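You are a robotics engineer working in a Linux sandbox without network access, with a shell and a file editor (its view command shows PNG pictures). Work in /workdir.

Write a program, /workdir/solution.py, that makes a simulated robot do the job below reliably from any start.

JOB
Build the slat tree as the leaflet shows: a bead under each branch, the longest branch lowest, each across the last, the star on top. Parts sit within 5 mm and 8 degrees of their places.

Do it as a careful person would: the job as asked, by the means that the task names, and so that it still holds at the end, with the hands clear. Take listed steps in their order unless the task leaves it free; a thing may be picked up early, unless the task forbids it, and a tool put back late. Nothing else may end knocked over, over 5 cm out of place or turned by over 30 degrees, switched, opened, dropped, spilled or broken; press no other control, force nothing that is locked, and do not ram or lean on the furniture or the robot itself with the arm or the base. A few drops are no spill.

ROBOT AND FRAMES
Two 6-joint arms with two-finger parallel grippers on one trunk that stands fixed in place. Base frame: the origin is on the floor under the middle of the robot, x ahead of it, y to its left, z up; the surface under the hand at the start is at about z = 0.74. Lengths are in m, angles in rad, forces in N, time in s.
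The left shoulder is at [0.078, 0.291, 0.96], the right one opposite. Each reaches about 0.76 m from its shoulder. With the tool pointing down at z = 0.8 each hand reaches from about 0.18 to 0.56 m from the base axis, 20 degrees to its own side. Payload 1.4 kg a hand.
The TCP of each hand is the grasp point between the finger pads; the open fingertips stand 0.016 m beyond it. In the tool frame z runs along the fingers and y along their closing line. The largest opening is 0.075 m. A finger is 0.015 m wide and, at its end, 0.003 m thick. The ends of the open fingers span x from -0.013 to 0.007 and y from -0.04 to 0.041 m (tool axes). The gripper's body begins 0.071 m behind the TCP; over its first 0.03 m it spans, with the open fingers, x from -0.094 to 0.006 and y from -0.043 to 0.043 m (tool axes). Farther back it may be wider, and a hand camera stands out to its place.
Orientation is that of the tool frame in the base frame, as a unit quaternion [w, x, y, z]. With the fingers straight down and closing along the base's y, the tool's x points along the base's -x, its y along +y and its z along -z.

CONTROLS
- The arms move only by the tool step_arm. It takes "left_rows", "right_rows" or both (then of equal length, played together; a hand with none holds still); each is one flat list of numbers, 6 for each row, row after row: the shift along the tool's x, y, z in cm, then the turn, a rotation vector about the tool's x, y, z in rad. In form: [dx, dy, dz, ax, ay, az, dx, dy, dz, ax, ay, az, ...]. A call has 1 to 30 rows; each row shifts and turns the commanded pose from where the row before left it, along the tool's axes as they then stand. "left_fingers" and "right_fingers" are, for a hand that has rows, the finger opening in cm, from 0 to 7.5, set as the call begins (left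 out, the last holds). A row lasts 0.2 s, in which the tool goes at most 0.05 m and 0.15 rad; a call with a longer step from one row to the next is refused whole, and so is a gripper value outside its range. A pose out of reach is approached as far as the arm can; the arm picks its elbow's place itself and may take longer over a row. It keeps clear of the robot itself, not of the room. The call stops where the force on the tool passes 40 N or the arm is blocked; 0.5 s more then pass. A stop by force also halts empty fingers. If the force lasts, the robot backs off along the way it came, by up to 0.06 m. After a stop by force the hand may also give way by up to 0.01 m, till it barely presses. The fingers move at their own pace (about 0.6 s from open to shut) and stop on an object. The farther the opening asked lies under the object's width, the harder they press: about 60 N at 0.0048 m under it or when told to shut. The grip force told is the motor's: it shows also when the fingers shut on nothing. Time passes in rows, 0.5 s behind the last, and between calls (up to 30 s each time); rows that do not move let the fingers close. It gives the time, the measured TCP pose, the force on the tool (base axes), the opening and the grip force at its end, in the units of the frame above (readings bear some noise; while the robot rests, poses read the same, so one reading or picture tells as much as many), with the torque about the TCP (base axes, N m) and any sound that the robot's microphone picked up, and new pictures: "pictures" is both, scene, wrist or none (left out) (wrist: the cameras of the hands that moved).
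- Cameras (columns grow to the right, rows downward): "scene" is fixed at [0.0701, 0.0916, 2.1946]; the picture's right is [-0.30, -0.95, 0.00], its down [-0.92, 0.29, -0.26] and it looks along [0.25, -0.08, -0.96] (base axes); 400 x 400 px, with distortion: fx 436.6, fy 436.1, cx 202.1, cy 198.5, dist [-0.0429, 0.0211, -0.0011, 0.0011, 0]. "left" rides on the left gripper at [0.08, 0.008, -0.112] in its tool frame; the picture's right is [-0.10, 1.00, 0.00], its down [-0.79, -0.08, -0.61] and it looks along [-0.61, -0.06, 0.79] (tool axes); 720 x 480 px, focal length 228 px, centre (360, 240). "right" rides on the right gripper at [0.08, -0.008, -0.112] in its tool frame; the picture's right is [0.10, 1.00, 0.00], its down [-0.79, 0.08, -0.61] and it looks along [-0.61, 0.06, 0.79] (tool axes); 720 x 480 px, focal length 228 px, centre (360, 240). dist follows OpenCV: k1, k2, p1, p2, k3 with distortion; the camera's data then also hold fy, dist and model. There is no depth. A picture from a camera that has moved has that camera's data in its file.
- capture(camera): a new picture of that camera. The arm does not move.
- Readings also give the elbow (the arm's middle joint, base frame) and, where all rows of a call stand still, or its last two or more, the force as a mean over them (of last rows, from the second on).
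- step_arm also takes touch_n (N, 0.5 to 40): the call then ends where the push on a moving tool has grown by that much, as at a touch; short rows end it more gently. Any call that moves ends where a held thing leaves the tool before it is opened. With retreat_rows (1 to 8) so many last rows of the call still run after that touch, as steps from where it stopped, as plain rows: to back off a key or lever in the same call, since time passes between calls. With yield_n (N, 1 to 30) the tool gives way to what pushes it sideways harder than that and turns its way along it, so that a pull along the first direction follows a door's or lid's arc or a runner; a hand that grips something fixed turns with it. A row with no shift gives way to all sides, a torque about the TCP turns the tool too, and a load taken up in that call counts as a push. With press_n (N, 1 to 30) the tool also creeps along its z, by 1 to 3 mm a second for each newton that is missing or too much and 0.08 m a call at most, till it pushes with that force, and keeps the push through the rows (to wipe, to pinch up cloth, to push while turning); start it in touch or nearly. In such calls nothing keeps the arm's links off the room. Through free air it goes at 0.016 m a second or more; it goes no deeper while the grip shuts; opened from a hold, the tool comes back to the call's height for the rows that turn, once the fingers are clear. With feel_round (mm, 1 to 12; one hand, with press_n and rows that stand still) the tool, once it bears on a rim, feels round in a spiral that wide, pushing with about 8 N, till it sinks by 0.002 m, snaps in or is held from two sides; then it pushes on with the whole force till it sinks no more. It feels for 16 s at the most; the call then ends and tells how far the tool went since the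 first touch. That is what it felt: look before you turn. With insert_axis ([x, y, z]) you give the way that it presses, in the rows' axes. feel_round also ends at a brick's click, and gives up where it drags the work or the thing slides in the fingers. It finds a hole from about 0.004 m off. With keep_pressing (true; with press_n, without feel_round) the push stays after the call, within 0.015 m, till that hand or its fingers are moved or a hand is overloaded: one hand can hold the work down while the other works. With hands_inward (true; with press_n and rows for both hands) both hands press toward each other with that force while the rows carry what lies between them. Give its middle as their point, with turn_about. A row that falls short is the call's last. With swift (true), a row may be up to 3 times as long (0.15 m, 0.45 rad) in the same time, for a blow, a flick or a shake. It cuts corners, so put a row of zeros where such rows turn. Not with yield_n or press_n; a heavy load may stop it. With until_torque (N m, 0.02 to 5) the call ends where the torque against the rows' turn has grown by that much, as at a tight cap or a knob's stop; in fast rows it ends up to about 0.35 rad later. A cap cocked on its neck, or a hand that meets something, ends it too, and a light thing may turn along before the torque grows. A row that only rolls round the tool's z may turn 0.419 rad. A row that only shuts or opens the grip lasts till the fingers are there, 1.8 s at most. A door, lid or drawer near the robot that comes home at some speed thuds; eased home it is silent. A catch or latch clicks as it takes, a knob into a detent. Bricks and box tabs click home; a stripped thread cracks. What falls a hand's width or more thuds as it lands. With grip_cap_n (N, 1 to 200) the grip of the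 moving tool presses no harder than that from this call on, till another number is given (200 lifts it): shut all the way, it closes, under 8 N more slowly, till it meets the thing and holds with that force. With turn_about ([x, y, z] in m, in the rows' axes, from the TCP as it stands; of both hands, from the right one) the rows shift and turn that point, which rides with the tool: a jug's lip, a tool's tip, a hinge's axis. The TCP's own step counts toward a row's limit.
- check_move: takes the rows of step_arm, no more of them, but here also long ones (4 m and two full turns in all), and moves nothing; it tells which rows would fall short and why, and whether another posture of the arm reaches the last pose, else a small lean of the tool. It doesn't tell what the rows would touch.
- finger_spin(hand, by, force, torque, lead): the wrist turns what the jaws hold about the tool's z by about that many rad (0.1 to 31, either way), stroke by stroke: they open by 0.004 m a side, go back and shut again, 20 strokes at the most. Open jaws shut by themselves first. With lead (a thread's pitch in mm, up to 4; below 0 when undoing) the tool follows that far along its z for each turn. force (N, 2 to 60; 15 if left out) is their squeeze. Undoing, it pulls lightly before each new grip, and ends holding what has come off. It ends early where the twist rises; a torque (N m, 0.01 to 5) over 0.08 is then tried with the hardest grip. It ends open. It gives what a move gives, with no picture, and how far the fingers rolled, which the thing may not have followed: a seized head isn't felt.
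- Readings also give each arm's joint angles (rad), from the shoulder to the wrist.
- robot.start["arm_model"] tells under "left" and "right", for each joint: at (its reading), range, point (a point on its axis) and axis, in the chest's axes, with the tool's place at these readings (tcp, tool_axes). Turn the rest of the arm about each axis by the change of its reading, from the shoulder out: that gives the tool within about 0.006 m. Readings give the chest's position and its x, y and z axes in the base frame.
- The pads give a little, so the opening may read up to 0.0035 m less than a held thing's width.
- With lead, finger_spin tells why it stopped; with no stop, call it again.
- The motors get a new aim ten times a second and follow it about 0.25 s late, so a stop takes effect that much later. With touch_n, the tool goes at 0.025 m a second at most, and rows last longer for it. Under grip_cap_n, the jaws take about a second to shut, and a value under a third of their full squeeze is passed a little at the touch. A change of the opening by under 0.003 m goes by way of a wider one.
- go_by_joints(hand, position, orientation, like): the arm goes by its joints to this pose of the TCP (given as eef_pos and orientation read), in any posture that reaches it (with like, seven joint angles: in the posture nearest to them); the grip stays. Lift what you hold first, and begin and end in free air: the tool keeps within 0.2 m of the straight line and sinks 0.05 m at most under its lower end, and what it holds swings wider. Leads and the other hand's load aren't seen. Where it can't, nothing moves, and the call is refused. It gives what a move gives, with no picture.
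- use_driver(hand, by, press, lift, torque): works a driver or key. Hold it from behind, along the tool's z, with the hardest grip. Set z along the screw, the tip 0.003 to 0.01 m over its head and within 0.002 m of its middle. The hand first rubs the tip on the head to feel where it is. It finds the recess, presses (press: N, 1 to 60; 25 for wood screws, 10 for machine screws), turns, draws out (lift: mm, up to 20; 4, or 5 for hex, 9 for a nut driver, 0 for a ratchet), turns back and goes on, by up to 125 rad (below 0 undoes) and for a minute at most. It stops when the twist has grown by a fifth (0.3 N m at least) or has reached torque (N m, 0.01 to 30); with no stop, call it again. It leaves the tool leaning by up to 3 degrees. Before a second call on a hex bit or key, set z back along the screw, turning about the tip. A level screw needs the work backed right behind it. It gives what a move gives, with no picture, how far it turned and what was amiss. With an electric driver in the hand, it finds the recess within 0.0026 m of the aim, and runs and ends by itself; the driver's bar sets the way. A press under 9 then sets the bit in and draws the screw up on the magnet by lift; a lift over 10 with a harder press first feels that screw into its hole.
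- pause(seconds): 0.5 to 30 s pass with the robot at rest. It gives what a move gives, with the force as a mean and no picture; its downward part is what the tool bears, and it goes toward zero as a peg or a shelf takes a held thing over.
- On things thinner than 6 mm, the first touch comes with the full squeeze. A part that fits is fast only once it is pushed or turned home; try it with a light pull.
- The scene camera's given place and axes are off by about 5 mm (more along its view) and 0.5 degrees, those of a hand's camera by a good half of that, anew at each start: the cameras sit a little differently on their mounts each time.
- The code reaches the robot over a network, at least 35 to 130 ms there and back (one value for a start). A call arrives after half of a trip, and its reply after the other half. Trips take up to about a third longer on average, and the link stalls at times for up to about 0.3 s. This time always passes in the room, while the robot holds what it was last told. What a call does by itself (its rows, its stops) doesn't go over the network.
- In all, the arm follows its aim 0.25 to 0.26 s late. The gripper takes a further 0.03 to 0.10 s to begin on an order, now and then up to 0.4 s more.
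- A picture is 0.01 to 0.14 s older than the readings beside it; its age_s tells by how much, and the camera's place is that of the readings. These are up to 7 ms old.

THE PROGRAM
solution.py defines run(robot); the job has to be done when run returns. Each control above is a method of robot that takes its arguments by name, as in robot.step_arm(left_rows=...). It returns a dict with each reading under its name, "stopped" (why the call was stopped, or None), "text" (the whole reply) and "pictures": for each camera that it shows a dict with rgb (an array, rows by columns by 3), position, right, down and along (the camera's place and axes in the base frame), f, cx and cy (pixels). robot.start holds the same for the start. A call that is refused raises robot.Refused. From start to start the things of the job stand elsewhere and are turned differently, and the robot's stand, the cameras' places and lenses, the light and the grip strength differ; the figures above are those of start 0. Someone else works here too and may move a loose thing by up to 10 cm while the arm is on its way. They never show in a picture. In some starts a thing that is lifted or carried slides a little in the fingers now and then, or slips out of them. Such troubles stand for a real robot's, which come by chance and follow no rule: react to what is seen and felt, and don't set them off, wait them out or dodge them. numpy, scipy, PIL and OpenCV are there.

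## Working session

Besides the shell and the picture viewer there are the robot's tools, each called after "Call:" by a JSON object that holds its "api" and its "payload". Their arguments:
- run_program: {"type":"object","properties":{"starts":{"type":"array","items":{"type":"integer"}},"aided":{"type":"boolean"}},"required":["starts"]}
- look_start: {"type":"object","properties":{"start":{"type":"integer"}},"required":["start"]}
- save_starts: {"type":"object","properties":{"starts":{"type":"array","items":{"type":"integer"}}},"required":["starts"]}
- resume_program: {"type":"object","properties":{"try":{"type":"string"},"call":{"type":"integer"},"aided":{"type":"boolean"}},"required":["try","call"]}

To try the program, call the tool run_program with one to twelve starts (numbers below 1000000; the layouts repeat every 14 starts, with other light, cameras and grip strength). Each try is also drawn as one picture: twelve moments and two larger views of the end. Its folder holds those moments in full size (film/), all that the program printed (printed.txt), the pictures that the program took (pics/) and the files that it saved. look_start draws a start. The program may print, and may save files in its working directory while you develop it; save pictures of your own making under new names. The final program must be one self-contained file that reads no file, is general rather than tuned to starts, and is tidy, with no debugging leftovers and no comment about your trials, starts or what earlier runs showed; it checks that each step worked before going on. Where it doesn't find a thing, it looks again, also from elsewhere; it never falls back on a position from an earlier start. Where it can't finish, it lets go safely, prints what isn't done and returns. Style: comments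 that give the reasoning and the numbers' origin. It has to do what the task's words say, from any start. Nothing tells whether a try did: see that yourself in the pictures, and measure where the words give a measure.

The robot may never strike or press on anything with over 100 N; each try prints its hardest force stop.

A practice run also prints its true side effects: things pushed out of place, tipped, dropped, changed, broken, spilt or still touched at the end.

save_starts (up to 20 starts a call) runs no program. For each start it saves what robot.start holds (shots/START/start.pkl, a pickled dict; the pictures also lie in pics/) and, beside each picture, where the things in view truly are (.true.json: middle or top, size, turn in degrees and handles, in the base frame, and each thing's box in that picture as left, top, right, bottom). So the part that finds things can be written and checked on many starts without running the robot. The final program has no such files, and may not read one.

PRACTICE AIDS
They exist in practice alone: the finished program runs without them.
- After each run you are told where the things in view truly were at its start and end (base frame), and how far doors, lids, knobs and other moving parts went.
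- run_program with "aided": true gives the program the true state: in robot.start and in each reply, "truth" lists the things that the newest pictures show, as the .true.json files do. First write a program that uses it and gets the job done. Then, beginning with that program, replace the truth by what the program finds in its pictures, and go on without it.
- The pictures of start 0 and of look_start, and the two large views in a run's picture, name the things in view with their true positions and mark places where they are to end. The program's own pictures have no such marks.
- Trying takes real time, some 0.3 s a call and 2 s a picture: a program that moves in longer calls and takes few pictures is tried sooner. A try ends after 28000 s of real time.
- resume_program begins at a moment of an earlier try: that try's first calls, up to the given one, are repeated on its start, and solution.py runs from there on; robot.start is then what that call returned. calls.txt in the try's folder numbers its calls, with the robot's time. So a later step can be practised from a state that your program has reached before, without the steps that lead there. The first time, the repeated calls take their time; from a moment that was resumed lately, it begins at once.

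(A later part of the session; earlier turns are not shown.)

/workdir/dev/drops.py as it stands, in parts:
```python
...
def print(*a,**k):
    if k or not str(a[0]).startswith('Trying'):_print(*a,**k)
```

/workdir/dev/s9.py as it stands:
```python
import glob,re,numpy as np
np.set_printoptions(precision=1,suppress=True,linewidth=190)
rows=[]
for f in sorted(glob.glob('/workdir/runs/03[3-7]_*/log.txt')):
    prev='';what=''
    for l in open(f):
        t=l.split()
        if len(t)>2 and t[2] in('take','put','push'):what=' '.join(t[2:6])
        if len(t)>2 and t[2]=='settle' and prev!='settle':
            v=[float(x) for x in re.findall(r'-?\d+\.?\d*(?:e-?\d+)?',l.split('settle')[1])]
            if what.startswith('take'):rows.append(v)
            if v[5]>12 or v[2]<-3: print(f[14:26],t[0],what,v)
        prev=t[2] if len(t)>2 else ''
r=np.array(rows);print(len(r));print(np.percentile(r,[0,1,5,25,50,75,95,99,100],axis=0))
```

Call:
{"api": "run_program", "payload": {"starts": [77,78,80,58,71,57], "aided": true}}

```text
start 77: the program ran to its end; ended at 1176 s after 590 calls; force stops 0; side effects: none; picture: runs/042_start77/film.png
truly, at the start (base frame, m): log slice stand middle [0.355, 0.065, 0.758], turned 12.0 degrees; square tree trunk middle [0.445, -0.25, 0.749], turned -90.0 degrees; tree bead middle [0.691, -0.275, 0.748], turned -174.0 degrees; tree branch middle [0.397, 0.246, 0.75], turned 47.0 degrees; tree bead middle [0.301, -0.546, 0.748], turned 84.0 degrees; tree branch middle [0.555, 0.259, 0.75], turned 84.0 degrees; tree bead middle [0.405, -0.132, 0.748], turned 177.0 degrees; tree branch middle [0.536, 0.075, 0.746], turned -110.0 degrees; tree bead middle [0.597, -0.09, 0.748], turned 176.0 degrees; tree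 branch middle [0.497, 0.364, 0.75], turned -92.0 degrees; tree bead middle [0.269, -0.425, 0.748], turned 156.0 degrees; tree branch middle [0.493, 0.232, 0.75], turned -92.0 degrees; tree bead middle [0.266, -0.335, 0.748], turned 35.0 degrees; tree branch middle [0.369, 0.372, 0.75], turned -25.0 degrees; tree bead middle [0.322, -0.115, 0.748], turned 166.0 degrees; tree branch middle [0.75, 0.253, 0.746], turned 26.0 degrees
truly, at the end (base frame, m): log slice stand middle [0.355, 0.068, 0.758], turned 12.0 degrees; tree bead middle [0.356, 0.068, 0.867], turned -112.0 degrees; tree branch middle [0.356, 0.068, 0.798], turned -78.0 degrees; tree bead middle [0.356, 0.068, 0.895], turned 123.0 degrees; tree branch middle [0.356, 0.068, 0.826], turned 12.0 degrees; tree bead middle [0.356, 0.068, 0.812], turned 137.0 degrees; tree branch middle [0.356, 0.068, 0.853], turned -78.0 degrees; tree bead middle [0.356, 0.068, 0.839], turned -116.0 degrees; tree branch middle [0.356, 0.068, 0.881], turned -168.0 degrees; tree bead middle [0.356, 0.068, 0.923], turned -166.0 degrees; tree branch middle [0.356, 0.068, 0.909], turned -78.0 degrees; tree bead middle [0.356, 0.068, 0.951], turned -46.0 degrees; tree branch middle [0.356, 0.068, 0.937], turned 11.0 degrees; tree bead middle [0.355, 0.068, 0.784], turned 64.0 degrees; tree branch middle [0.356, 0.068, 0.965], turned -79.0 degrees; tree top star middle [0.356, 0.068, 1.002], turned 101.0 degrees
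Trying again: the 92 mm branch did not go on
The tree is built.

start 78: the program ran to its end; ended at 1458 s after 712 calls; force stops 0; side effects: none; picture: runs/042_start78/film.png
truly, at the start (base frame, m): log slice stand middle [0.461, -0.004, 0.758], turned -13.0 degrees; square tree trunk middle [0.495, -0.15, 0.749], turned -90.0 degrees; tree bead middle [0.346, -0.02, 0.748], turned 2.0 degrees; tree branch middle [0.669, 0.055, 0.746], turned 85.0 degrees; tree bead middle [0.502, -0.41, 0.748], turned -98.0 degrees; tree branch middle [0.607, 0.425, 0.75], turned -90.0 degrees; tree bead middle [0.35, -0.433, 0.748], turned 77.0 degrees; tree branch middle [0.345, 0.137, 0.746], turned -99.0 degrees; tree bead middle [0.738, -0.226, 0.748], turned 68.0 degrees; tree branch middle [0.581, 0.608, 0.746], turned -12.0 degrees; tree bead middle [0.482, -0.197, 0.752], turned 57.0 degrees; tree branch middle [0.601, 0.201, 0.746], turned -106.0 degrees; tree bead middle [0.313, -0.17, 0.748], turned 52.0 degrees; tree branch middle [0.318, 0.445, 0.746], turned -74.0 degrees; tree bead middle [0.599, -0.041, 0.748], turned -106.0 degrees; tree branch middle [0.498, 0.195, 0.746], turned 72.0 degrees
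truly, at the end (base frame, m): log slice stand middle [0.464, -0.004, 0.758], turned -12.0 degrees; tree bead middle [0.464, -0.004, 0.867], turned -60.0 degrees; tree branch middle [0.464, -0.004, 0.798], turned 77.0 degrees; tree bead middle [0.464, -0.004, 0.839], turned 9.0 degrees; tree branch middle [0.464, -0.004, 0.826], turned 167.0 degrees; tree bead middle [0.465, -0.004, 0.895], turned 83.0 degrees; tree branch middle [0.464, -0.004, 0.853], turned -103.0 degrees; tree bead middle [0.464, -0.004, 0.951], turned 143.0 degrees; tree branch middle [0.464, -0.004, 0.881], turned -13.0 degrees; tree bead middle [0.464, -0.004, 0.812], turned 131.0 degrees; tree branch middle [0.464, -0.004, 0.909], turned 77.0 degrees; tree bead middle [0.465, -0.004, 0.923], turned 83.0 degrees; tree branch middle [0.464, -0.004, 0.937], turned 167.0 degrees; tree bead middle [0.464, -0.004, 0.784], turned -162.0 degrees; tree branch middle [0.464, -0.004, 0.965], turned -103.0 degrees; tree top star middle [0.465, -0.005, 1.002], turned 76.0 degrees
Trying again: the 48 mm branch is no longer where it was
The tree is built.

start 80: the program ran to its end; ended at 1126 s after 577 calls; force stops 0; side effects: none; picture: runs/042_start80/film.png
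truly, at the start (base frame, m): log slice stand middle [0.44, 0.027, 0.758], turned -2.0 degrees; square tree trunk middle [0.545, -0.2, 0.749], turned -90.0 degrees; tree bead middle [0.457, -0.083, 0.748], turned 96.0 degrees; tree branch middle [0.56, 0.4, 0.75], turned -89.0 degrees; tree bead middle [0.515, -0.089, 0.748], turned -15.0 degrees; tree branch middle [0.368, 0.356, 0.746], turned -86.0 degrees; tree bead middle [0.492, -0.291, 0.752], turned 19.0 degrees; tree branch middle [0.462, 0.385, 0.75], turned 51.0 degrees; tree bead middle [0.601, -0.327, 0.752], turned 179.0 degrees; tree branch middle [0.647, 0.465, 0.75], turned 171.0 degrees; tree bead middle [0.365, -0.271, 0.748], turned -164.0 degrees; tree branch middle [0.655, 0.127, 0.746], turned -61.0 degrees; tree bead middle [0.502, -0.398, 0.752], turned 167.0 degrees; tree branch middle [0.572, 0.167, 0.746], turned -2.0 degrees; tree bead middle [0.629, -0.278, 0.752], turned 101.0 degrees; tree branch middle [0.455, 0.144, 0.746], turned -177.0 degrees
truly, at the end (base frame, m): log slice stand middle [0.443, 0.028, 0.758], turned 0.0 degrees; tree bead middle [0.443, 0.029, 0.784], turned 98.0 degrees; tree branch middle [0.443, 0.028, 0.798], turned -180.0 degrees; tree bead middle [0.443, 0.028, 0.812], turned -2.0 degrees; tree branch middle [0.443, 0.028, 0.826], turned 90.0 degrees; tree bead middle [0.443, 0.028, 0.895], turned 22.0 degrees; tree branch middle [0.443, 0.028, 0.853], turned 0.0 degrees; tree bead middle [0.443, 0.028, 0.867], turned -100.0 degrees; tree branch middle [0.443, 0.029, 0.881], turned 90.0 degrees; tree bead middle [0.444, 0.029, 0.951], turned -100.0 degrees; tree branch middle [0.443, 0.029, 0.909], turned 2.0 degrees; tree bead middle [0.443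, 0.029, 0.923], turned -86.0 degrees; tree branch middle [0.443, 0.029, 0.937], turned -90.0 degrees; tree bead middle [0.443, 0.028, 0.839], turned 138.0 degrees; tree branch middle [0.443, 0.029, 0.965], turned -179.0 degrees; tree top star middle [0.444, 0.029, 1.002], turned 0.0 degrees
The tree is built.

start 58: the program ran to its end; ended at 1511 s after 713 calls; force stops 0; side effects: none; picture: runs/042_start58/film.png
truly, at the start (base frame, m): log slice stand middle [0.432, -0.081, 0.758], turned -90.0 degrees; square tree trunk middle [0.345, -0.3, 0.749], turned -90.0 degrees; tree bead middle [0.241, -0.133, 0.748], turned -87.0 degrees; tree branch middle [0.274, 0.243, 0.75], turned 105.0 degrees; tree bead middle [0.339, -0.486, 0.752], turned 179.0 degrees; tree branch middle [0.457, 0.275, 0.75], turned -90.0 degrees; tree bead middle [0.191, -0.148, 0.748], turned 115.0 degrees; tree branch middle [0.176, 0.201, 0.746], turned -91.0 degrees; tree bead middle [0.304, -0.621, 0.748], turned 56.0 degrees; tree branch middle [0.401, 0.295, 0.75], turned -90.0 degrees; tree branch middle [0.428, 0.15, 0.75], turned 5.0 degrees; tree bead middle [0.227, -0.218, 0.748], turned 61.0 degrees; tree branch middle [0.223, 0.414, 0.746], turned -145.0 degrees; tree bead middle [0.299, -0.367, 0.752], turned -1.0 degrees; tree branch middle [0.262, 0.019, 0.746], turned -134.0 degrees; tree top star middle [0.608, -0.356, 0.771], turned 38.0 degrees
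truly, at the end (base frame, m): log slice stand middle [0.435, -0.08, 0.758], turned -88.0 degrees; tree bead middle [0.435, -0.08, 0.784], turned 168.0 degrees; tree branch middle [0.435, -0.08, 0.798], turned 3.0 degrees; tree bead middle [0.435, -0.08, 0.812], turned 4.0 degrees; tree branch middle [0.435, -0.08, 0.826], turned -88.0 degrees; tree bead middle [0.435, -0.08, 0.923], turned 4.0 degrees; tree branch middle [0.435, -0.08, 0.853], turned -178.0 degrees; tree bead middle [0.435, -0.08, 0.839], turned -124.0 degrees; tree branch middle [0.435, -0.08, 0.881], turned -88.0 degrees; tree bead middle [0.435, -0.079, 0.951], turned -2.0 degrees; tree branch middle [0.435, -0.08, 0.909], turned 2.0 degrees; tree bead middle [0.435, -0.08, 0.895], turned 158.0 degrees; tree branch middle [0.435, -0.08, 0.937], turned -88.0 degrees; tree bead middle [0.435, -0.079, 0.867], turned 98.0 degrees; tree branch middle [0.435, -0.08, 0.965], turned 3.0 degrees; tree top star middle [0.434, -0.079, 1.002], turned 2.0 degrees
Trying again: the 158 mm branch did not go on
Trying again: the 70 mm branch did not go on
The tree is built.

start 71: the program ran to its end; ended at 1569 s after 735 calls; force stops 0; side effects: none; picture: runs/042_start71/film.png
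truly, at the start (base frame, m): log slice stand middle [0.4, 0.018, 0.758], turned -128.0 degrees; square tree trunk middle [0.463, -0.141, 0.749], turned -90.0 degrees; tree bead middle [0.274, -0.287, 0.748], turned -49.0 degrees; tree branch middle [0.433, 0.183, 0.746], turned -179.0 degrees; tree bead middle [0.329, -0.307, 0.752], turned -122.0 degrees; tree branch middle [0.708, 0.383, 0.746], turned -63.0 degrees; tree bead middle [0.545, -0.319, 0.752], turned -92.0 degrees; tree branch middle [0.333, 0.335, 0.75], turned -90.0 degrees; tree bead middle [0.264, -0.034, 0.748], turned -53.0 degrees; tree branch middle [0.542, 0.351, 0.75], turned -80.0 degrees; tree bead middle [0.559, -0.194, 0.752], turned -110.0 degrees; tree branch middle [0.598, 0.17, 0.746], turned 71.0 degrees; tree bead middle [0.383, -0.187, 0.752], turned 39.0 degrees; tree branch middle [0.456, 0.31, 0.75], turned 123.0 degrees; tree bead middle [0.408, -0.267, 0.752], turned 58.0 degrees; tree branch middle [0.558, 0.057, 0.746], turned -56.0 degrees
truly, at the end (base frame, m): log slice stand middle [0.401, 0.019, 0.758], turned -128.0 degrees; tree bead middle [0.4, 0.019, 0.923], turned -16.0 degrees; tree branch middle [0.4, 0.019, 0.798], turned 142.0 degrees; tree bead middle [0.4, 0.019, 0.951], turned -104.0 degrees; tree branch middle [0.4, 0.019, 0.826], turned 52.0 degrees; tree bead middle [0.401, 0.019, 0.867], turned -33.0 degrees; tree branch middle [0.4, 0.019, 0.853], turned 142.0 degrees; tree bead middle [0.401, 0.019, 0.784], turned 76.0 degrees; tree branch middle [0.4, 0.019, 0.881], turned 52.0 degrees; tree bead middle [0.401, 0.019, 0.839], turned -92.0 degrees; tree branch middle [0.4, 0.019, 0.909], turned -37.0 degrees; tree bead middle [0.4, 0.019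, 0.812], turned 57.0 degrees; tree branch middle [0.4, 0.019, 0.937], turned -127.0 degrees; tree bead middle [0.4, 0.018, 0.895], turned 6.0 degrees; tree branch middle [0.4, 0.019, 0.965], turned -37.0 degrees; tree top star middle [0.401, 0.018, 1.002], turned -37.0 degrees
Trying again: the bead is no longer where it was
The tree is built.

start 57: the program ran to its end; ended at 1631 s after 787 calls; force stops 0; side effects: none; picture: runs/042_start57/film.png
truly, at the start (base frame, m): log slice stand middle [0.4, 0.018, 0.758], turned -128.0 degrees; square tree trunk middle [0.463, -0.141, 0.749], turned -90.0 degrees; tree bead middle [0.274, -0.287, 0.748], turned -49.0 degrees; tree branch middle [0.433, 0.183, 0.746], turned -179.0 degrees; tree bead middle [0.329, -0.307, 0.752], turned -122.0 degrees; tree branch middle [0.708, 0.383, 0.746], turned -63.0 degrees; tree bead middle [0.545, -0.319, 0.752], turned -92.0 degrees; tree branch middle [0.333, 0.335, 0.75], turned -90.0 degrees; tree bead middle [0.264, -0.034, 0.748], turned -53.0 degrees; tree branch middle [0.542, 0.351, 0.75], turned -80.0 degrees; tree bead middle [0.559, -0.194, 0.752], turned -110.0 degrees; tree branch middle [0.598, 0.17, 0.746], turned 71.0 degrees; tree bead middle [0.383, -0.187, 0.752], turned 39.0 degrees; tree branch middle [0.456, 0.31, 0.75], turned 123.0 degrees; tree bead middle [0.408, -0.267, 0.752], turned 58.0 degrees; tree branch middle [0.558, 0.057, 0.746], turned -56.0 degrees
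truly, at the end (base frame, m): log slice stand middle [0.402, 0.02, 0.758], turned -129.0 degrees; tree bead middle [0.402, 0.02, 0.923], turned 33.0 degrees; tree branch middle [0.402, 0.02, 0.798], turned 141.0 degrees; tree bead middle [0.402, 0.02, 0.951], turned -134.0 degrees; tree branch middle [0.402, 0.02, 0.826], turned -129.0 degrees; tree bead middle [0.402, 0.02, 0.867], turned -16.0 degrees; tree branch middle [0.402, 0.02, 0.853], turned 141.0 degrees; tree bead middle [0.402, 0.02, 0.784], turned 169.0 degrees; tree branch middle [0.402, 0.02, 0.881], turned 51.0 degrees; tree bead middle [0.402, 0.02, 0.839], turned -56.0 degrees; tree branch middle [0.402, 0.02, 0.909], turned -39.0 degrees; tree bead middle [0.402, 0.02, 0.812], turned 96.0 degrees; tree branch middle [0.402, 0.02, 0.937], turned -128.0 degrees; tree bead middle [0.401, 0.02, 0.895], turned 12.0 degrees; tree branch middle [0.402, 0.02, 0.965], turned -38.0 degrees; tree top star middle [0.402, 0.02, 1.002], turned -39.0 degrees
Trying again: no hand gets at the 158 mm branch
Trying again: the 158 mm branch did not go on
Trying again: the bead is no longer where it was
The tree is built.
```

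```bash
cd /workdir; sed -i "s/03\[3-7\]_\*/'+sys.argv[1]+'_*/; s/^import glob/import sys,glob/" dev/s9.py; python3 dev/s9.py 042; python3 - <<'EOF'
import glob,re,numpy as np,collections
np.set_printoptions(precision=1,suppress=True,linewidth=190)
for pat in('03[3-7]','042'):
  for tag in('over','settle'):
    c=collections.Counter();F=[];last=[];firsts=[]
    for f in sorted(glob.glob(f'/workdir/runs/{pat}_*/log.txt')):
        n=0
        for l in open(f):
            t=l.split()
            if len(t)>2 and t[2]==tag:
                n+=1;v=[float(x) for x in re.findall(r'-?\d+\.?\d*(?:e-?\d+)?',l.split(tag)[1])];F.append(v[5])
                if n==1:firsts.append(v)
            elif n: c[n]+=1;n=0;last.append(v)
    if F:print(pat,tag,sorted(c.items()),np.percentile(F,[50,95,99,100]),np.std(firsts,0),abs(np.array(firsts)).max(0))
EOF
grep -h HEARD runs/042*/log.txt | cut -c1-150 | head
```

```text
122
[[ -2.9  -2.1  -1.9 -15.1 -11.7   1.3]
 [ -2.9  -1.6  -1.5 -14.   -9.8   1.3]
 [ -2.3  -1.   -1.2  -9.5  -4.9   1.4]
 [ -1.   -0.4  -0.3  -4.3  -1.3   2.5]
 [  0.1   0.2   0.3  -1.8  -0.1   3. ]
 [  0.7   0.7   1.1  -0.2   0.9   3.8]
 [  2.2   1.8   2.6   1.8   3.8   6.3]
 [  4.    3.4   4.8   6.7   7.2   9. ]
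 [  5.1   3.7   6.1  10.6  10.6  10.9]]
03[3-7] settle [(1, 296), (2, 206), (3, 113), (4, 40), (5, 29)] [ 2.9  4.9  9.1 25.2] [1.4 1.2 1.3 3.5 2.5 1.8] [ 5.1  5.8  5.7 15.5 10.7 25.2]
042 over [(1, 93), (2, 37), (3, 11), (4, 5), (5, 2)] [2.3 3.6 4.1 4.7] [1.5 1.3 1.5 3.8 3.9 0.9] [ 4.9  5.6  5.8 15.7 13.7  4.7]
042 settle [(1, 85), (2, 36), (3, 26), (4, 8), (5, 9)] [ 2.7  5.5  8.4 10.9] [1.4 1.  1.3 4.  2.7 1.4] [ 5.1  3.7  6.1 15.6 11.7 10.9]
```

```bash
cd /workdir; python3 final.py; cp -r src src_043; cp solution.py final_043.py; md5sum solution.py; grep -n -A8 "^FRICTION_LAG" solution.py; sed -n 1346,1370p solution.py; grep -n "open(\|pickle\|truth\|imwrite\|^import\|^from" solution.py
```

```text
2319 lines; over 120: 0 over 130: 0 max 120
unused top {'run'}
unused methods set()
unused attrs set()
fe470e10fc1c47b39ac322f5b49450ee  solution.py
1161:FRICTION_LAG = np.array([1.1, 4.2, 2.5, 11, 9.5, 10]) / 1000  # rad by which each motor trails its aim
1162-LEAD = FRICTION_LAG + [BACKLASH, 0, 0, 0, 0, 0]
1163-ROW_SHIFT, ROW_TURN = 0.04, 0.12  # four fifths of what a row may go
1164-CREEP = 0.04  # a pace, as a share of that: at these 8 mm/s a touch is no knock
1165-REARMOST = 0.1  # the hand stays ahead of the shoulders: what is behind them was not surveyed
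1166-DETOUR_MARGIN = np.array([0.02, 0.02, 0.02, 0.02, 0.25, 0.02])  # at the fifth joint's ends two wrist axes line up
1167-BEARING = 7.5  # N upward; on the way down, friction alone reads as up to 6 N
1168-# Hand poses (x, y, z, yaw toward the middle, lean) that show the whole table and turn every
1169-# joint widely. They stay over the tallest loose part and short of the leaflet.
        """Learn from a miss in free air: half of it is a steady offset, the rest is chance."""
        arm.trim = np.clip(arm.trim - miss / 2, -0.009, 0.009)

    def settle(self, arm, tool, within=0.0017):
        """Take up what friction and sag leave, till the pads are that near their place and bear on nothing."""
        for left in range(4, -1, -1):
            miss, bears = apply(arm.tool, PAD) - apply(tool, PAD), arm.now.force[2] > BEARING
            if not bears and norm(miss) < (within if left else 0.004):
                return
            if bears:
                tool = raised(tool, 0.0015)
            else:
                self.correct(arm, miss)
            # Where corrections overshoot to and fro, coming from above again gives friction one known way.
            self.glide(arm, raised(tool, 0.008 * (left < 3 and not bears)), tool, pace=CREEP)
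        raise arm.mishap(tool, "is held up")

    def descend(self, arm, over, tool):
        """Line the hand up over a pose on the table, where a miss touches nothing, and creep down to it."""
        self.glide(arm, over)
        self.settle(arm, over, 0.0025)
        self.glide(arm, tool, pace=CREEP)
        self.settle(arm, tool)

    def room(self, *left_out, more=()):
17:import heapq
18:import math
19:from collections import namedtuple
20:from contextlib import suppress
21:from functools import cached_property
22:from itertools import islice, product, takewhile
24:import cv2
25:import numpy as np
26:from scipy.spatial import ConvexHull
27:from scipy.spatial.distance import cdist
28:from scipy.spatial.transform import Rotation
```

Call:
{"api": "run_program", "payload": {"starts": [89,90,91,92,93,94,95,96,97,98,99,100]}}

```text
start 89: the program ran to its end; ended at 1313 s after 643 calls; force stops 0; side effects: none; picture: runs/043_start89/film.png
truly, at the start (base frame, m): log slice stand middle [0.41, 0.001, 0.758], turned -7.0 degrees; square tree trunk middle [0.494, -0.148, 0.749], turned -90.0 degrees; tree bead middle [0.685, 0.133, 0.748], turned -42.0 degrees; tree branch middle [0.488, 0.354, 0.75], turned -93.0 degrees; tree bead middle [0.686, -0.335, 0.748], turned 131.0 degrees; tree branch middle [0.748, 0.389, 0.746], turned -67.0 degrees; tree bead middle [0.418, -0.319, 0.752], turned 104.0 degrees; tree branch middle [0.395, 0.366, 0.75], turned -146.0 degrees; tree bead middle [0.69, -0.009, 0.748], turned -66.0 degrees; tree branch middle [0.608, 0.361, 0.75], turned -78.0 degrees; tree bead middle [0.627, -0.24, 0.752], turned 131.0 degrees; tree branch middle [0.619, 0.07, 0.746], turned -173.0 degrees; tree bead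 middle [0.559, -0.29, 0.752], turned -29.0 degrees; tree branch middle [0.424, 0.56, 0.746], turned 126.0 degrees; tree bead middle [0.606, 0.004, 0.748], turned 51.0 degrees; tree branch middle [0.338, 0.155, 0.746], turned 66.0 degrees
truly, at the end (base frame, m): log slice stand middle [0.411, 0.004, 0.758], turned -9.0 degrees; tree bead middle [0.411, 0.004, 0.895], turned -57.0 degrees; tree branch middle [0.411, 0.004, 0.798], turned 171.0 degrees; tree bead middle [0.411, 0.004, 0.923], turned -156.0 degrees; tree branch middle [0.411, 0.004, 0.826], turned 81.0 degrees; tree bead middle [0.411, 0.004, 0.839], turned 67.0 degrees; tree branch middle [0.411, 0.004, 0.853], turned 170.0 degrees; tree bead middle [0.411, 0.004, 0.951], turned -109.0 degrees; tree branch middle [0.411, 0.004, 0.881], turned -99.0 degrees; tree bead middle [0.411, 0.004, 0.867], turned 179.0 degrees; tree branch middle [0.411, 0.004, 0.909], turned 171.0 degrees; tree bead middle [0.411, 0.004, 0.812], turned 63.0 degrees; tree branch middle [0.411, 0.004, 0.937], turned 81.0 degrees; tree bead middle [0.412, 0.004, 0.784], turned 34.0 degrees; tree branch middle [0.41, 0.005, 0.965], turned -9.0 degrees; tree top star middle [0.41, 0.004, 1.002], turned 171.0 degrees
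The tree is built.

start 90: the program ran to its end; ended at 1290 s after 616 calls; force stops 0; side effects: none; picture: runs/043_start90/film.png
truly, at the start (base frame, m): log slice stand middle [0.483, -0.013, 0.758], turned -167.0 degrees; square tree trunk middle [0.388, -0.218, 0.749], turned -92.0 degrees; tree bead middle [0.345, -0.345, 0.752], turned -179.0 degrees; tree branch middle [0.391, 0.351, 0.75], turned -86.0 degrees; tree bead middle [0.27, -0.378, 0.752], turned -85.0 degrees; tree branch middle [0.694, 0.408, 0.746], turned -122.0 degrees; tree bead middle [0.413, -0.339, 0.752], turned -28.0 degrees; tree branch middle [0.282, 0.294, 0.75], turned -86.0 degrees; tree bead middle [0.313, -0.111, 0.748], turned -44.0 degrees; tree branch middle [0.335, 0.304, 0.75], turned -80.0 degrees; tree bead middle [0.269, 0.041, 0.748], turned -18.0 degrees; tree branch middle [0.334, 0.101, 0.746], turned -79.0 degrees; tree bead middle [0.601, -0.24, 0.748], turned -33.0 degrees; tree branch middle [0.459, 0.266, 0.75], turned 59.0 degrees; tree bead middle [0.502, -0.435, 0.752], turned 26.0 degrees; tree branch middle [0.25, 0.114, 0.746], turned 7.0 degrees
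truly, at the end (base frame, m): log slice stand middle [0.486, -0.012, 0.758], turned -167.0 degrees; tree bead middle [0.486, -0.012, 0.867], turned -70.0 degrees; tree branch middle [0.486, -0.012, 0.798], turned 103.0 degrees; tree bead middle [0.485, -0.012, 0.923], turned 42.0 degrees; tree branch middle [0.486, -0.012, 0.826], turned -167.0 degrees; tree bead middle [0.486, -0.012, 0.839], turned -61.0 degrees; tree branch middle [0.486, -0.012, 0.853], turned -77.0 degrees; tree bead middle [0.486, -0.012, 0.784], turned 58.0 degrees; tree branch middle [0.486, -0.012, 0.881], turned 13.0 degrees; tree bead middle [0.485, -0.012, 0.895], turned -115.0 degrees; tree branch middle [0.486, -0.012, 0.909], turned -77.0 degrees; tree bead middle [0.486, -0.013, 0.812], turned -31.0 degrees; tree branch middle [0.486, -0.012, 0.937], turned 13.0 degrees; tree bead middle [0.486, -0.012, 0.951], turned 143.0 degrees; tree branch middle [0.486, -0.012, 0.965], turned -77.0 degrees; tree top star middle [0.486, -0.012, 1.002], turned 104.0 degrees
Trying again: the right hand stopped in row 7 (right hand): the held thing left the tool; the commanded pose is now the measured one
Trying again: the 114 mm branch has slipped out
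The tree is built.

start 91: the program ran to its end; ended at 1145 s after 551 calls; force stops 0; side effects: none; picture: runs/043_start91/film.png
truly, at the start (base frame, m): log slice stand middle [0.355, 0.065, 0.758], turned 12.0 degrees; square tree trunk middle [0.445, -0.25, 0.749], turned -90.0 degrees; tree bead middle [0.691, -0.275, 0.748], turned -174.0 degrees; tree branch middle [0.397, 0.246, 0.75], turned 47.0 degrees; tree bead middle [0.301, -0.546, 0.748], turned 84.0 degrees; tree branch middle [0.555, 0.259, 0.75], turned 84.0 degrees; tree bead middle [0.405, -0.132, 0.748], turned 177.0 degrees; tree branch middle [0.536, 0.075, 0.746], turned -110.0 degrees; tree bead middle [0.597, -0.09, 0.748], turned 176.0 degrees; tree branch middle [0.497, 0.364, 0.75], turned -92.0 degrees; tree bead middle [0.269, -0.425, 0.748], turned 156.0 degrees; tree branch middle [0.493, 0.232, 0.75], turned -92.0 degrees; tree bead middle [0.266, -0.335, 0.748], turned 35.0 degrees; tree branch middle [0.369, 0.372, 0.75], turned -25.0 degrees; tree bead middle [0.322, -0.115, 0.748], turned 166.0 degrees; tree branch middle [0.75, 0.253, 0.746], turned 26.0 degrees
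truly, at the end (base frame, m): log slice stand middle [0.355, 0.066, 0.758], turned 11.0 degrees; tree bead middle [0.355, 0.066, 0.867], turned -110.0 degrees; tree branch middle [0.355, 0.066, 0.798], turned -79.0 degrees; tree bead middle [0.355, 0.066, 0.895], turned -100.0 degrees; tree branch middle [0.355, 0.066, 0.826], turned 11.0 degrees; tree bead middle [0.355, 0.066, 0.839], turned -85.0 degrees; tree branch middle [0.355, 0.066, 0.853], turned -79.0 degrees; tree bead middle [0.355, 0.066, 0.812], turned -125.0 degrees; tree branch middle [0.355, 0.066, 0.881], turned -169.0 degrees; tree bead middle [0.354, 0.065, 0.923], turned -172.0 degrees; tree branch middle [0.354, 0.066, 0.909], turned -80.0 degrees; tree bead middle [0.354, 0.066, 0.951], turned 172.0 degrees; tree branch middle [0.354, 0.066, 0.937], turned 14.0 degrees; tree bead middle [0.354, 0.066, 0.784], turned 63.0 degrees; tree branch middle [0.355, 0.066, 0.965], turned -79.0 degrees; tree top star middle [0.354, 0.066, 1.002], turned 101.0 degrees
The tree is built.

start 92: the program ran to its end; ended at 1378 s after 669 calls; force stops 0; side effects: none; picture: runs/043_start92/film.png
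truly, at the start (base frame, m): log slice stand middle [0.461, -0.004, 0.758], turned -13.0 degrees; square tree trunk middle [0.495, -0.15, 0.749], turned -90.0 degrees; tree bead middle [0.346, -0.02, 0.748], turned 2.0 degrees; tree branch middle [0.669, 0.055, 0.746], turned 85.0 degrees; tree bead middle [0.502, -0.41, 0.748], turned -98.0 degrees; tree branch middle [0.607, 0.425, 0.75], turned -90.0 degrees; tree bead middle [0.35, -0.433, 0.748], turned 77.0 degrees; tree branch middle [0.345, 0.137, 0.746], turned -99.0 degrees; tree bead middle [0.738, -0.226, 0.748], turned 68.0 degrees; tree branch middle [0.581, 0.608, 0.746], turned -12.0 degrees; tree bead middle [0.482, -0.197, 0.752], turned 57.0 degrees; tree branch middle [0.601, 0.201, 0.746], turned -106.0 degrees; tree bead middle [0.313, -0.17, 0.748], turned 52.0 degrees; tree branch middle [0.318, 0.445, 0.746], turned -74.0 degrees; tree bead middle [0.599, -0.041, 0.748], turned -106.0 degrees; tree branch middle [0.498, 0.195, 0.746], turned 72.0 degrees
truly, at the end (base frame, m): log slice stand middle [0.462, -0.004, 0.758], turned -13.0 degrees; tree bead middle [0.463, -0.004, 0.867], turned -61.0 degrees; tree branch middle [0.462, -0.004, 0.798], turned 77.0 degrees; tree bead middle [0.463, -0.003, 0.839], turned 35.0 degrees; tree branch middle [0.463, -0.004, 0.826], turned 166.0 degrees; tree bead middle [0.463, -0.004, 0.895], turned 75.0 degrees; tree branch middle [0.463, -0.004, 0.853], turned -104.0 degrees; tree bead middle [0.463, -0.004, 0.923], turned 131.0 degrees; tree branch middle [0.463, -0.004, 0.881], turned -12.0 degrees; tree bead middle [0.463, -0.004, 0.812], turned 103.0 degrees; tree branch middle [0.463, -0.003, 0.909], turned -104.0 degrees; tree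 bead middle [0.463, -0.003, 0.951], turned 27.0 degrees; tree branch middle [0.463, -0.004, 0.937], turned 169.0 degrees; tree bead middle [0.462, -0.004, 0.784], turned -120.0 degrees; tree branch middle [0.463, -0.004, 0.965], turned 77.0 degrees; tree top star middle [0.463, -0.004, 1.002], turned 77.0 degrees
The tree is built.

start 93: the program ran to its end; ended at 1361 s after 684 calls; force stops 0; side effects: none; picture: runs/043_start93/film.png
truly, at the start (base frame, m): log slice stand middle [0.487, 0.0, 0.758], turned 91.0 degrees; square tree trunk middle [0.415, -0.2, 0.749], turned -90.0 degrees; tree bead middle [0.378, -0.463, 0.748], turned 25.0 degrees; tree branch middle [0.281, -0.039, 0.746], turned 85.0 degrees; tree bead middle [0.432, -0.116, 0.748], turned 148.0 degrees; tree branch middle [0.323, 0.339, 0.75], turned -92.0 degrees; tree bead middle [0.707, -0.339, 0.748], turned 6.0 degrees; tree branch middle [0.447, 0.392, 0.75], turned -90.0 degrees; tree bead middle [0.434, -0.469, 0.748], turned 55.0 degrees; tree branch middle [0.219, 0.532, 0.746], turned 78.0 degrees; tree bead middle [0.214, -0.332, 0.748], turned 113.0 degrees; tree branch middle [0.435, 0.527, 0.746], turned -4.0 degrees; tree bead middle [0.278, -0.488, 0.748], turned 80.0 degrees; tree branch middle [0.392, 0.116, 0.746], turned 131.0 degrees; tree bead middle [0.358, -0.001, 0.748], turned -126.0 degrees; tree branch middle [0.382, 0.385, 0.75], turned 155.0 degrees
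truly, at the end (base frame, m): log slice stand middle [0.506, -0.066, 0.758], turned 82.0 degrees; tree bead middle [0.507, -0.066, 0.867], turned 121.0 degrees; tree branch middle [0.506, -0.066, 0.798], turned -8.0 degrees; tree bead middle [0.506, -0.066, 0.784], turned 73.0 degrees; tree branch middle [0.506, -0.066, 0.826], turned -98.0 degrees; tree bead middle [0.507, -0.066, 0.895], turned 34.0 degrees; tree branch middle [0.506, -0.066, 0.853], turned 172.0 degrees; tree bead middle [0.506, -0.066, 0.839], turned 166.0 degrees; tree branch middle [0.506, -0.066, 0.881], turned 82.0 degrees; tree bead middle [0.506, -0.066, 0.951], turned 150.0 degrees; tree branch middle [0.506, -0.066, 0.909], turned -8.0 degrees; tree bead middle [0.507, -0.066, 0.923], turned -152.0 degrees; tree branch middle [0.506, -0.066, 0.937], turned -98.0 degrees; tree bead middle [0.507, -0.066, 0.812], turned -106.0 degrees; tree branch middle [0.507, -0.066, 0.965], turned 172.0 degrees; tree top star middle [0.507, -0.065, 1.002], turned -8.0 degrees
Trying again: the left hand stopped in row 9 (left hand): the held thing left the tool; the commanded pose is now the measured one
Trying again: the 136 mm branch did not go on
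The tree is built.

start 94: the program ran to its end; ended at 1103 s after 539 calls; force stops 0; side effects: none; picture: runs/043_start94/film.png
truly, at the start (base frame, m): log slice stand middle [0.44, 0.027, 0.758], turned -2.0 degrees; square tree trunk middle [0.545, -0.2, 0.749], turned -90.0 degrees; tree bead middle [0.457, -0.083, 0.748], turned 96.0 degrees; tree branch middle [0.56, 0.4, 0.75], turned -89.0 degrees; tree bead middle [0.515, -0.089, 0.748], turned -15.0 degrees; tree branch middle [0.368, 0.356, 0.746], turned -86.0 degrees; tree bead middle [0.492, -0.291, 0.752], turned 19.0 degrees; tree branch middle [0.462, 0.385, 0.75], turned 51.0 degrees; tree bead middle [0.601, -0.327, 0.752], turned 179.0 degrees; tree branch middle [0.647, 0.465, 0.75], turned 171.0 degrees; tree bead middle [0.365, -0.271, 0.748], turned -164.0 degrees; tree branch middle [0.655, 0.127, 0.746], turned -61.0 degrees; tree bead middle [0.502, -0.398, 0.752], turned 167.0 degrees; tree branch middle [0.572, 0.167, 0.746], turned -2.0 degrees; tree bead middle [0.629, -0.278, 0.752], turned 101.0 degrees; tree branch middle [0.455, 0.144, 0.746], turned -177.0 degrees
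truly, at the end (base frame, m): log slice stand middle [0.44, 0.027, 0.758], turned -1.0 degrees; tree bead middle [0.44, 0.027, 0.784], turned 176.0 degrees; tree branch middle [0.44, 0.027, 0.798], turned 179.0 degrees; tree bead middle [0.44, 0.027, 0.812], turned -14.0 degrees; tree branch middle [0.44, 0.027, 0.826], turned 89.0 degrees; tree bead middle [0.439, 0.027, 0.923], turned 19.0 degrees; tree branch middle [0.44, 0.027, 0.853], turned -1.0 degrees; tree bead middle [0.439, 0.027, 0.867], turned -128.0 degrees; tree branch middle [0.44, 0.027, 0.881], turned 88.0 degrees; tree bead middle [0.439, 0.027, 0.951], turned -102.0 degrees; tree branch middle [0.439, 0.027, 0.909], turned -1.0 degrees; tree bead middle [0.439, 0.027, 0.895], turned -94.0 degrees; tree branch middle [0.44, 0.027, 0.937], turned -92.0 degrees; tree bead middle [0.44, 0.027, 0.839], turned 130.0 degrees; tree branch middle [0.44, 0.027, 0.965], turned 178.0 degrees; tree top star middle [0.439, 0.027, 1.002], turned -2.0 degrees
The tree is built.

start 95: the program ran to its end; ended at 1410 s after 658 calls; force stops 0; side effects: none; picture: runs/043_start95/film.png
truly, at the start (base frame, m): log slice stand middle [0.386, -0.182, 0.758], turned 63.0 degrees; square tree trunk middle [0.395, -0.35, 0.749], turned -90.0 degrees; tree bead middle [0.264, -0.44, 0.752], turned 178.0 degrees; tree branch middle [0.296, -0.031, 0.746], turned -16.0 degrees; tree bead middle [0.324, -0.623, 0.748], turned -32.0 degrees; tree branch middle [0.507, 0.225, 0.75], turned -90.0 degrees; tree bead middle [0.554, -0.267, 0.748], turned 92.0 degrees; tree branch middle [0.283, 0.135, 0.75], turned -90.0 degrees; tree bead middle [0.245, -0.181, 0.748], turned -63.0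 degrees; tree branch middle [0.617, 0.208, 0.746], turned -41.0 degrees; tree bead middle [0.218, -0.472, 0.748], turned 120.0 degrees; tree branch middle [0.532, -0.106, 0.746], turned 7.0 degrees; tree bead middle [0.253, -0.253, 0.748], turned 135.0 degrees; tree branch middle [0.335, 0.25, 0.75], turned 18.0 degrees; tree bead middle [0.512, -0.54, 0.752], turned -163.0 degrees; tree branch middle [0.212, 0.255, 0.746], turned 104.0 degrees
truly, at the end (base frame, m): log slice stand middle [0.389, -0.182, 0.758], turned 64.0 degrees; tree bead middle [0.389, -0.182, 0.923], turned -173.0 degrees; tree branch middle [0.389, -0.182, 0.798], turned 64.0 degrees; tree bead middle [0.389, -0.182, 0.867], turned 52.0 degrees; tree branch middle [0.389, -0.182, 0.826], turned -26.0 degrees; tree bead middle [0.389, -0.182, 0.812], turned 40.0 degrees; tree branch middle [0.389, -0.182, 0.853], turned -117.0 degrees; tree branch middle [0.389, -0.182, 0.881], turned -26.0 degrees; tree bead middle [0.389, -0.182, 0.951], turned 143.0 degrees; tree branch middle [0.389, -0.182, 0.909], turned 64.0 degrees; tree bead middle [0.389, -0.182, 0.895], turned 94.0 degrees; tree branch middle [0.389, -0.182, 0.937], turned 154.0 degrees; tree bead middle [0.389, -0.182, 0.839], turned -44.0 degrees; tree branch middle [0.389, -0.183, 0.965], turned 64.0 degrees; tree top star middle [0.389, -0.183, 1.002], turned 63.0 degrees; tree bead tray middle [0.395, -0.445, 0.747], turned -90.0 degrees
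Trying again: the bead is no longer where it was
The tree is built.

start 96: the program ran to its end; ended at 1296 s after 661 calls; force stops 0; side effects: none; picture: runs/043_start96/film.png
truly, at the start (base frame, m): log slice stand middle [0.548, 0.033, 0.758], turned -61.0 degrees; square tree trunk middle [0.517, -0.315, 0.749], turned -83.0 degrees; tree bead middle [0.605, -0.376, 0.752], turned 1.0 degrees; tree branch middle [0.495, 0.285, 0.75], turned -90.0 degrees; tree bead middle [0.478, -0.178, 0.748], turned -127.0 degrees; tree branch middle [0.607, 0.325, 0.75], turned -90.0 degrees; tree bead middle [0.391, -0.392, 0.752], turned 174.0 degrees; tree branch middle [0.375, 0.268, 0.75], turned -94.0 degrees; tree bead middle [0.387, -0.103, 0.748], turned 92.0 degrees; tree branch middle [0.388, 0.118, 0.746], turned 157.0 degrees; tree bead middle [0.496, -0.09, 0.748], turned -27.0 degrees; tree branch middle [0.432, 0.008, 0.746], turned -86.0 degrees; tree bead middle [0.387, -0.18, 0.748], turned 28.0 degrees; tree branch middle [0.379, 0.486, 0.746], turned 144.0 degrees; tree bead middle [0.669, -0.101, 0.748], turned 13.0 degrees; tree branch middle [0.551, 0.22, 0.75], turned 169.0 degrees
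truly, at the end (base frame, m): log slice stand middle [0.549, 0.034, 0.758], turned -60.0 degrees; tree bead middle [0.549, 0.035, 0.839], turned 43.0 degrees; tree branch middle [0.549, 0.034, 0.798], turned -60.0 degrees; tree bead middle [0.549, 0.034, 0.895], turned -83.0 degrees; tree branch middle [0.549, 0.034, 0.826], turned -150.0 degrees; tree bead middle [0.549, 0.034, 0.951], turned -174.0 degrees; tree branch middle [0.549, 0.034, 0.853], turned -60.0 degrees; tree bead middle [0.549, 0.035, 0.812], turned 74.0 degrees; tree branch middle [0.549, 0.034, 0.881], turned 30.0 degrees; tree bead middle [0.549, 0.034, 0.784], turned -30.0 degrees; tree branch middle [0.549, 0.034, 0.909], turned -60.0 degrees; tree bead middle [0.549, 0.035, 0.867], turned 54.0 degrees; tree branch middle [0.549, 0.034, 0.937], turned -150.0 degrees; tree bead middle [0.549, 0.035, 0.923], turned 26.0 degrees; tree branch middle [0.549, 0.035, 0.965], turned 120.0 degrees; tree top star middle [0.55, 0.035, 1.002], turned 119.0 degrees
Trying again: the bead did not go on
The tree is built.

start 97: the program ran to its end; ended at 1209 s after 613 calls; force stops 0; side effects: none; picture: runs/043_start97/film.png
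truly, at the start (base frame, m): log slice stand middle [0.464, 0.013, 0.758], turned -90.0 degrees; square tree trunk middle [0.445, -0.15, 0.749], turned -90.0 degrees; tree bead middle [0.557, -0.352, 0.752], turned 67.0 degrees; tree branch middle [0.405, 0.418, 0.75], turned 96.0 degrees; tree bead middle [0.333, 0.003, 0.748], turned 17.0 degrees; tree branch middle [0.551, 0.442, 0.75], turned -90.0 degrees; tree bead middle [0.282, 0.013, 0.748], turned -101.0 degrees; tree branch middle [0.328, 0.35, 0.75], turned -90.0 degrees; tree bead middle [0.619, 0.022, 0.748], turned -50.0 degrees; tree branch middle [0.359, 0.12, 0.746], turned -2.0 degrees; tree bead middle [0.397, -0.347, 0.752], turned 44.0 degrees; tree branch middle [0.607, 0.104, 0.746], turned 160.0 degrees; tree bead middle [0.397, -0.435, 0.748], turned -127.0 degrees; tree branch middle [0.391, 0.559, 0.746], turned -154.0 degrees; tree bead middle [0.541, -0.247, 0.752], turned 125.0 degrees; tree branch middle [0.741, 0.381, 0.746], turned 21.0 degrees
truly, at the end (base frame, m): log slice stand middle [0.468, 0.015, 0.758], turned -90.0 degrees; tree bead middle [0.468, 0.015, 0.951], turned 174.0 degrees; tree branch middle [0.468, 0.016, 0.798], turned 0.0 degrees; tree bead middle [0.468, 0.016, 0.839], turned 65.0 degrees; tree branch middle [0.468, 0.016, 0.826], turned 90.0 degrees; tree bead middle [0.468, 0.016, 0.923], turned -8.0 degrees; tree branch middle [0.468, 0.016, 0.853], turned 180.0 degrees; tree bead middle [0.469, 0.015, 0.784], turned -83.0 degrees; tree branch middle [0.468, 0.016, 0.881], turned -93.0 degrees; tree bead middle [0.468, 0.015, 0.895], turned 33.0 degrees; tree branch middle [0.468, 0.016, 0.909], turned 179.0 degrees; tree bead middle [0.468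, 0.016, 0.867], turned -122.0 degrees; tree branch middle [0.468, 0.016, 0.937], turned 88.0 degrees; tree bead middle [0.469, 0.016, 0.812], turned -178.0 degrees; tree branch middle [0.468, 0.016, 0.965], turned 0.0 degrees; tree top star middle [0.468, 0.016, 1.002], turned 179.0 degrees
The tree is built.

start 98: the program ran to its end; ended at 1224 s after 614 calls; force stops 0; side effects: none; picture: runs/043_start98/film.png
truly, at the start (base frame, m): log slice stand middle [0.518, 0.029, 0.758], turned -176.0 degrees; square tree trunk middle [0.435, -0.256, 0.749], turned -87.0 degrees; tree bead middle [0.292, -0.122, 0.748], turned 94.0 degrees; tree branch middle [0.377, 0.33, 0.75], turned -86.0 degrees; tree bead middle [0.311, 0.038, 0.748], turned 173.0 degrees; tree branch middle [0.519, 0.144, 0.746], turned 177.0 degrees; tree bead middle [0.333, -0.324, 0.752], turned -24.0 degrees; tree branch middle [0.269, 0.272, 0.75], turned -86.0 degrees; tree bead middle [0.348, -0.029, 0.748], turned -113.0 degrees; tree branch middle [0.671, 0.334, 0.746], turned -55.0 degrees; tree bead middle [0.355, -0.147, 0.748], turned -111.0 degrees; tree branch middle [0.251, 0.049, 0.746], turned -113.0 degrees; tree bead middle [0.35, -0.382, 0.752], turned 177.0 degrees; tree branch middle [0.301, 0.394, 0.75], turned 43.0 degrees; tree bead middle [0.55, -0.412, 0.752], turned -91.0 degrees; tree branch middle [0.329, 0.487, 0.746], turned -63.0 degrees
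truly, at the end (base frame, m): log slice stand middle [0.521, 0.03, 0.758], turned -167.0 degrees; tree bead middle [0.519, 0.03, 0.895], turned -169.0 degrees; tree branch middle [0.52, 0.03, 0.798], turned -167.0 degrees; tree bead middle [0.52, 0.03, 0.867], turned -100.0 degrees; tree branch middle [0.52, 0.03, 0.826], turned 103.0 degrees; tree bead middle [0.519, 0.03, 0.951], turned -56.0 degrees; tree branch middle [0.52, 0.03, 0.853], turned -167.0 degrees; tree bead middle [0.52, 0.03, 0.784], turned -67.0 degrees; tree branch middle [0.52, 0.03, 0.881], turned -76.0 degrees; tree bead middle [0.52, 0.03, 0.812], turned -50.0 degrees; tree branch middle [0.519, 0.03, 0.909], turned 13.0 degrees; tree bead middle [0.52, 0.03, 0.923], turned -84.0 degrees; tree branch middle [0.519, 0.03, 0.937], turned -77.0 degrees; tree bead middle [0.52, 0.03, 0.839], turned -15.0 degrees; tree branch middle [0.519, 0.031, 0.965], turned -166.0 degrees; tree top star middle [0.519, 0.03, 1.002], turned 14.0 degrees
Trying again: the 136 mm branch did not go on
Trying again: the 70 mm branch is no longer where it was
The tree is built.

start 99: the program ran to its end; ended at 1587 s after 739 calls; force stops 0; side effects: none; picture: runs/043_start99/film.png
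truly, at the start (base frame, m): log slice stand middle [0.4, 0.018, 0.758], turned -128.0 degrees; square tree trunk middle [0.463, -0.141, 0.749], turned -90.0 degrees; tree bead middle [0.274, -0.287, 0.748], turned -49.0 degrees; tree branch middle [0.433, 0.183, 0.746], turned -179.0 degrees; tree bead middle [0.329, -0.307, 0.752], turned -122.0 degrees; tree branch middle [0.708, 0.383, 0.746], turned -63.0 degrees; tree bead middle [0.545, -0.319, 0.752], turned -92.0 degrees; tree branch middle [0.333, 0.335, 0.75], turned -90.0 degrees; tree bead middle [0.264, -0.034, 0.748], turned -53.0 degrees; tree branch middle [0.542, 0.351, 0.75], turned -80.0 degrees; tree bead middle [0.559, -0.194, 0.752], turned -110.0 degrees; tree branch middle [0.598, 0.17, 0.746], turned 71.0 degrees; tree bead middle [0.383, -0.187, 0.752], turned 39.0 degrees; tree branch middle [0.456, 0.31, 0.75], turned 123.0 degrees; tree bead middle [0.408, -0.267, 0.752], turned 58.0 degrees; tree branch middle [0.558, 0.057, 0.746], turned -56.0 degrees
truly, at the end (base frame, m): log slice stand middle [0.407, 0.025, 0.758], turned -128.0 degrees; tree bead middle [0.408, 0.026, 0.923], turned 23.0 degrees; tree branch middle [0.407, 0.025, 0.798], turned 142.0 degrees; tree bead middle [0.408, 0.026, 0.951], turned 164.0 degrees; tree branch middle [0.407, 0.025, 0.826], turned 52.0 degrees; tree bead middle [0.408, 0.025, 0.867], turned -33.0 degrees; tree branch middle [0.407, 0.025, 0.853], turned 143.0 degrees; tree bead middle [0.407, 0.025, 0.784], turned -3.0 degrees; tree branch middle [0.407, 0.025, 0.881], turned 53.0 degrees; tree bead middle [0.407, 0.026, 0.812], turned -87.0 degrees; tree branch middle [0.407, 0.025, 0.909], turned -38.0 degrees; tree bead middle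 [0.408, 0.025, 0.839], turned 51.0 degrees; tree branch middle [0.408, 0.025, 0.937], turned -127.0 degrees; tree bead middle [0.408, 0.025, 0.895], turned 53.0 degrees; tree branch middle [0.408, 0.026, 0.965], turned -37.0 degrees; tree top star middle [0.408, 0.026, 1.002], turned -37.0 degrees
The tree is built.

start 100: the program ran to its end; ended at 1484 s after 711 calls; force stops 0; side effects: none; picture: runs/043_start100/film.png
truly, at the start (base frame, m): log slice stand middle [0.432, -0.081, 0.758], turned -90.0 degrees; square tree trunk middle [0.345, -0.3, 0.749], turned -90.0 degrees; tree bead middle [0.241, -0.133, 0.748], turned -87.0 degrees; tree branch middle [0.274, 0.243, 0.75], turned 105.0 degrees; tree bead middle [0.339, -0.486, 0.752], turned 179.0 degrees; tree branch middle [0.457, 0.275, 0.75], turned -90.0 degrees; tree bead middle [0.191, -0.148, 0.748], turned 115.0 degrees; tree branch middle [0.176, 0.201, 0.746], turned -91.0 degrees; tree bead middle [0.304, -0.621, 0.748], turned 56.0 degrees; tree branch middle [0.401, 0.295, 0.75], turned -90.0 degrees; tree bead middle [0.158, -0.482, 0.748], turned 158.0 degrees; tree branch middle [0.428, 0.15, 0.75], turned 5.0 degrees; tree bead middle [0.227, -0.218, 0.748], turned 61.0 degrees; tree branch middle [0.223, 0.414, 0.746], turned -145.0 degrees; tree bead middle [0.299, -0.367, 0.752], turned -1.0 degrees; tree branch middle [0.262, 0.019, 0.746], turned -134.0 degrees
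truly, at the end (base frame, m): log slice stand middle [0.433, -0.081, 0.758], turned -89.0 degrees; tree bead middle [0.433, -0.081, 0.784], turned -159.0 degrees; tree branch middle [0.433, -0.081, 0.798], turned 1.0 degrees; tree bead middle [0.433, -0.081, 0.812], turned 158.0 degrees; tree branch middle [0.433, -0.081, 0.826], turned -89.0 degrees; tree bead middle [0.432, -0.081, 0.923], turned 12.0 degrees; tree branch middle [0.432, -0.081, 0.853], turned 1.0 degrees; tree bead middle [0.432, -0.081, 0.867], turned -119.0 degrees; tree branch middle [0.432, -0.081, 0.881], turned -89.0 degrees; tree bead middle [0.432, -0.081, 0.951], turned 101.0 degrees; tree branch middle [0.432, -0.081, 0.909], turned 1.0 degrees; tree bead middle [0.432, -0.081, 0.895], turned 159.0 degrees; tree branch middle [0.432, -0.081, 0.937], turned -89.0 degrees; tree bead middle [0.433, -0.081, 0.839], turned 80.0 degrees; tree branch middle [0.432, -0.081, 0.965], turned 1.0 degrees; tree top star middle [0.432, -0.082, 1.002], turned 1.0 degrees
The tree is built.
```

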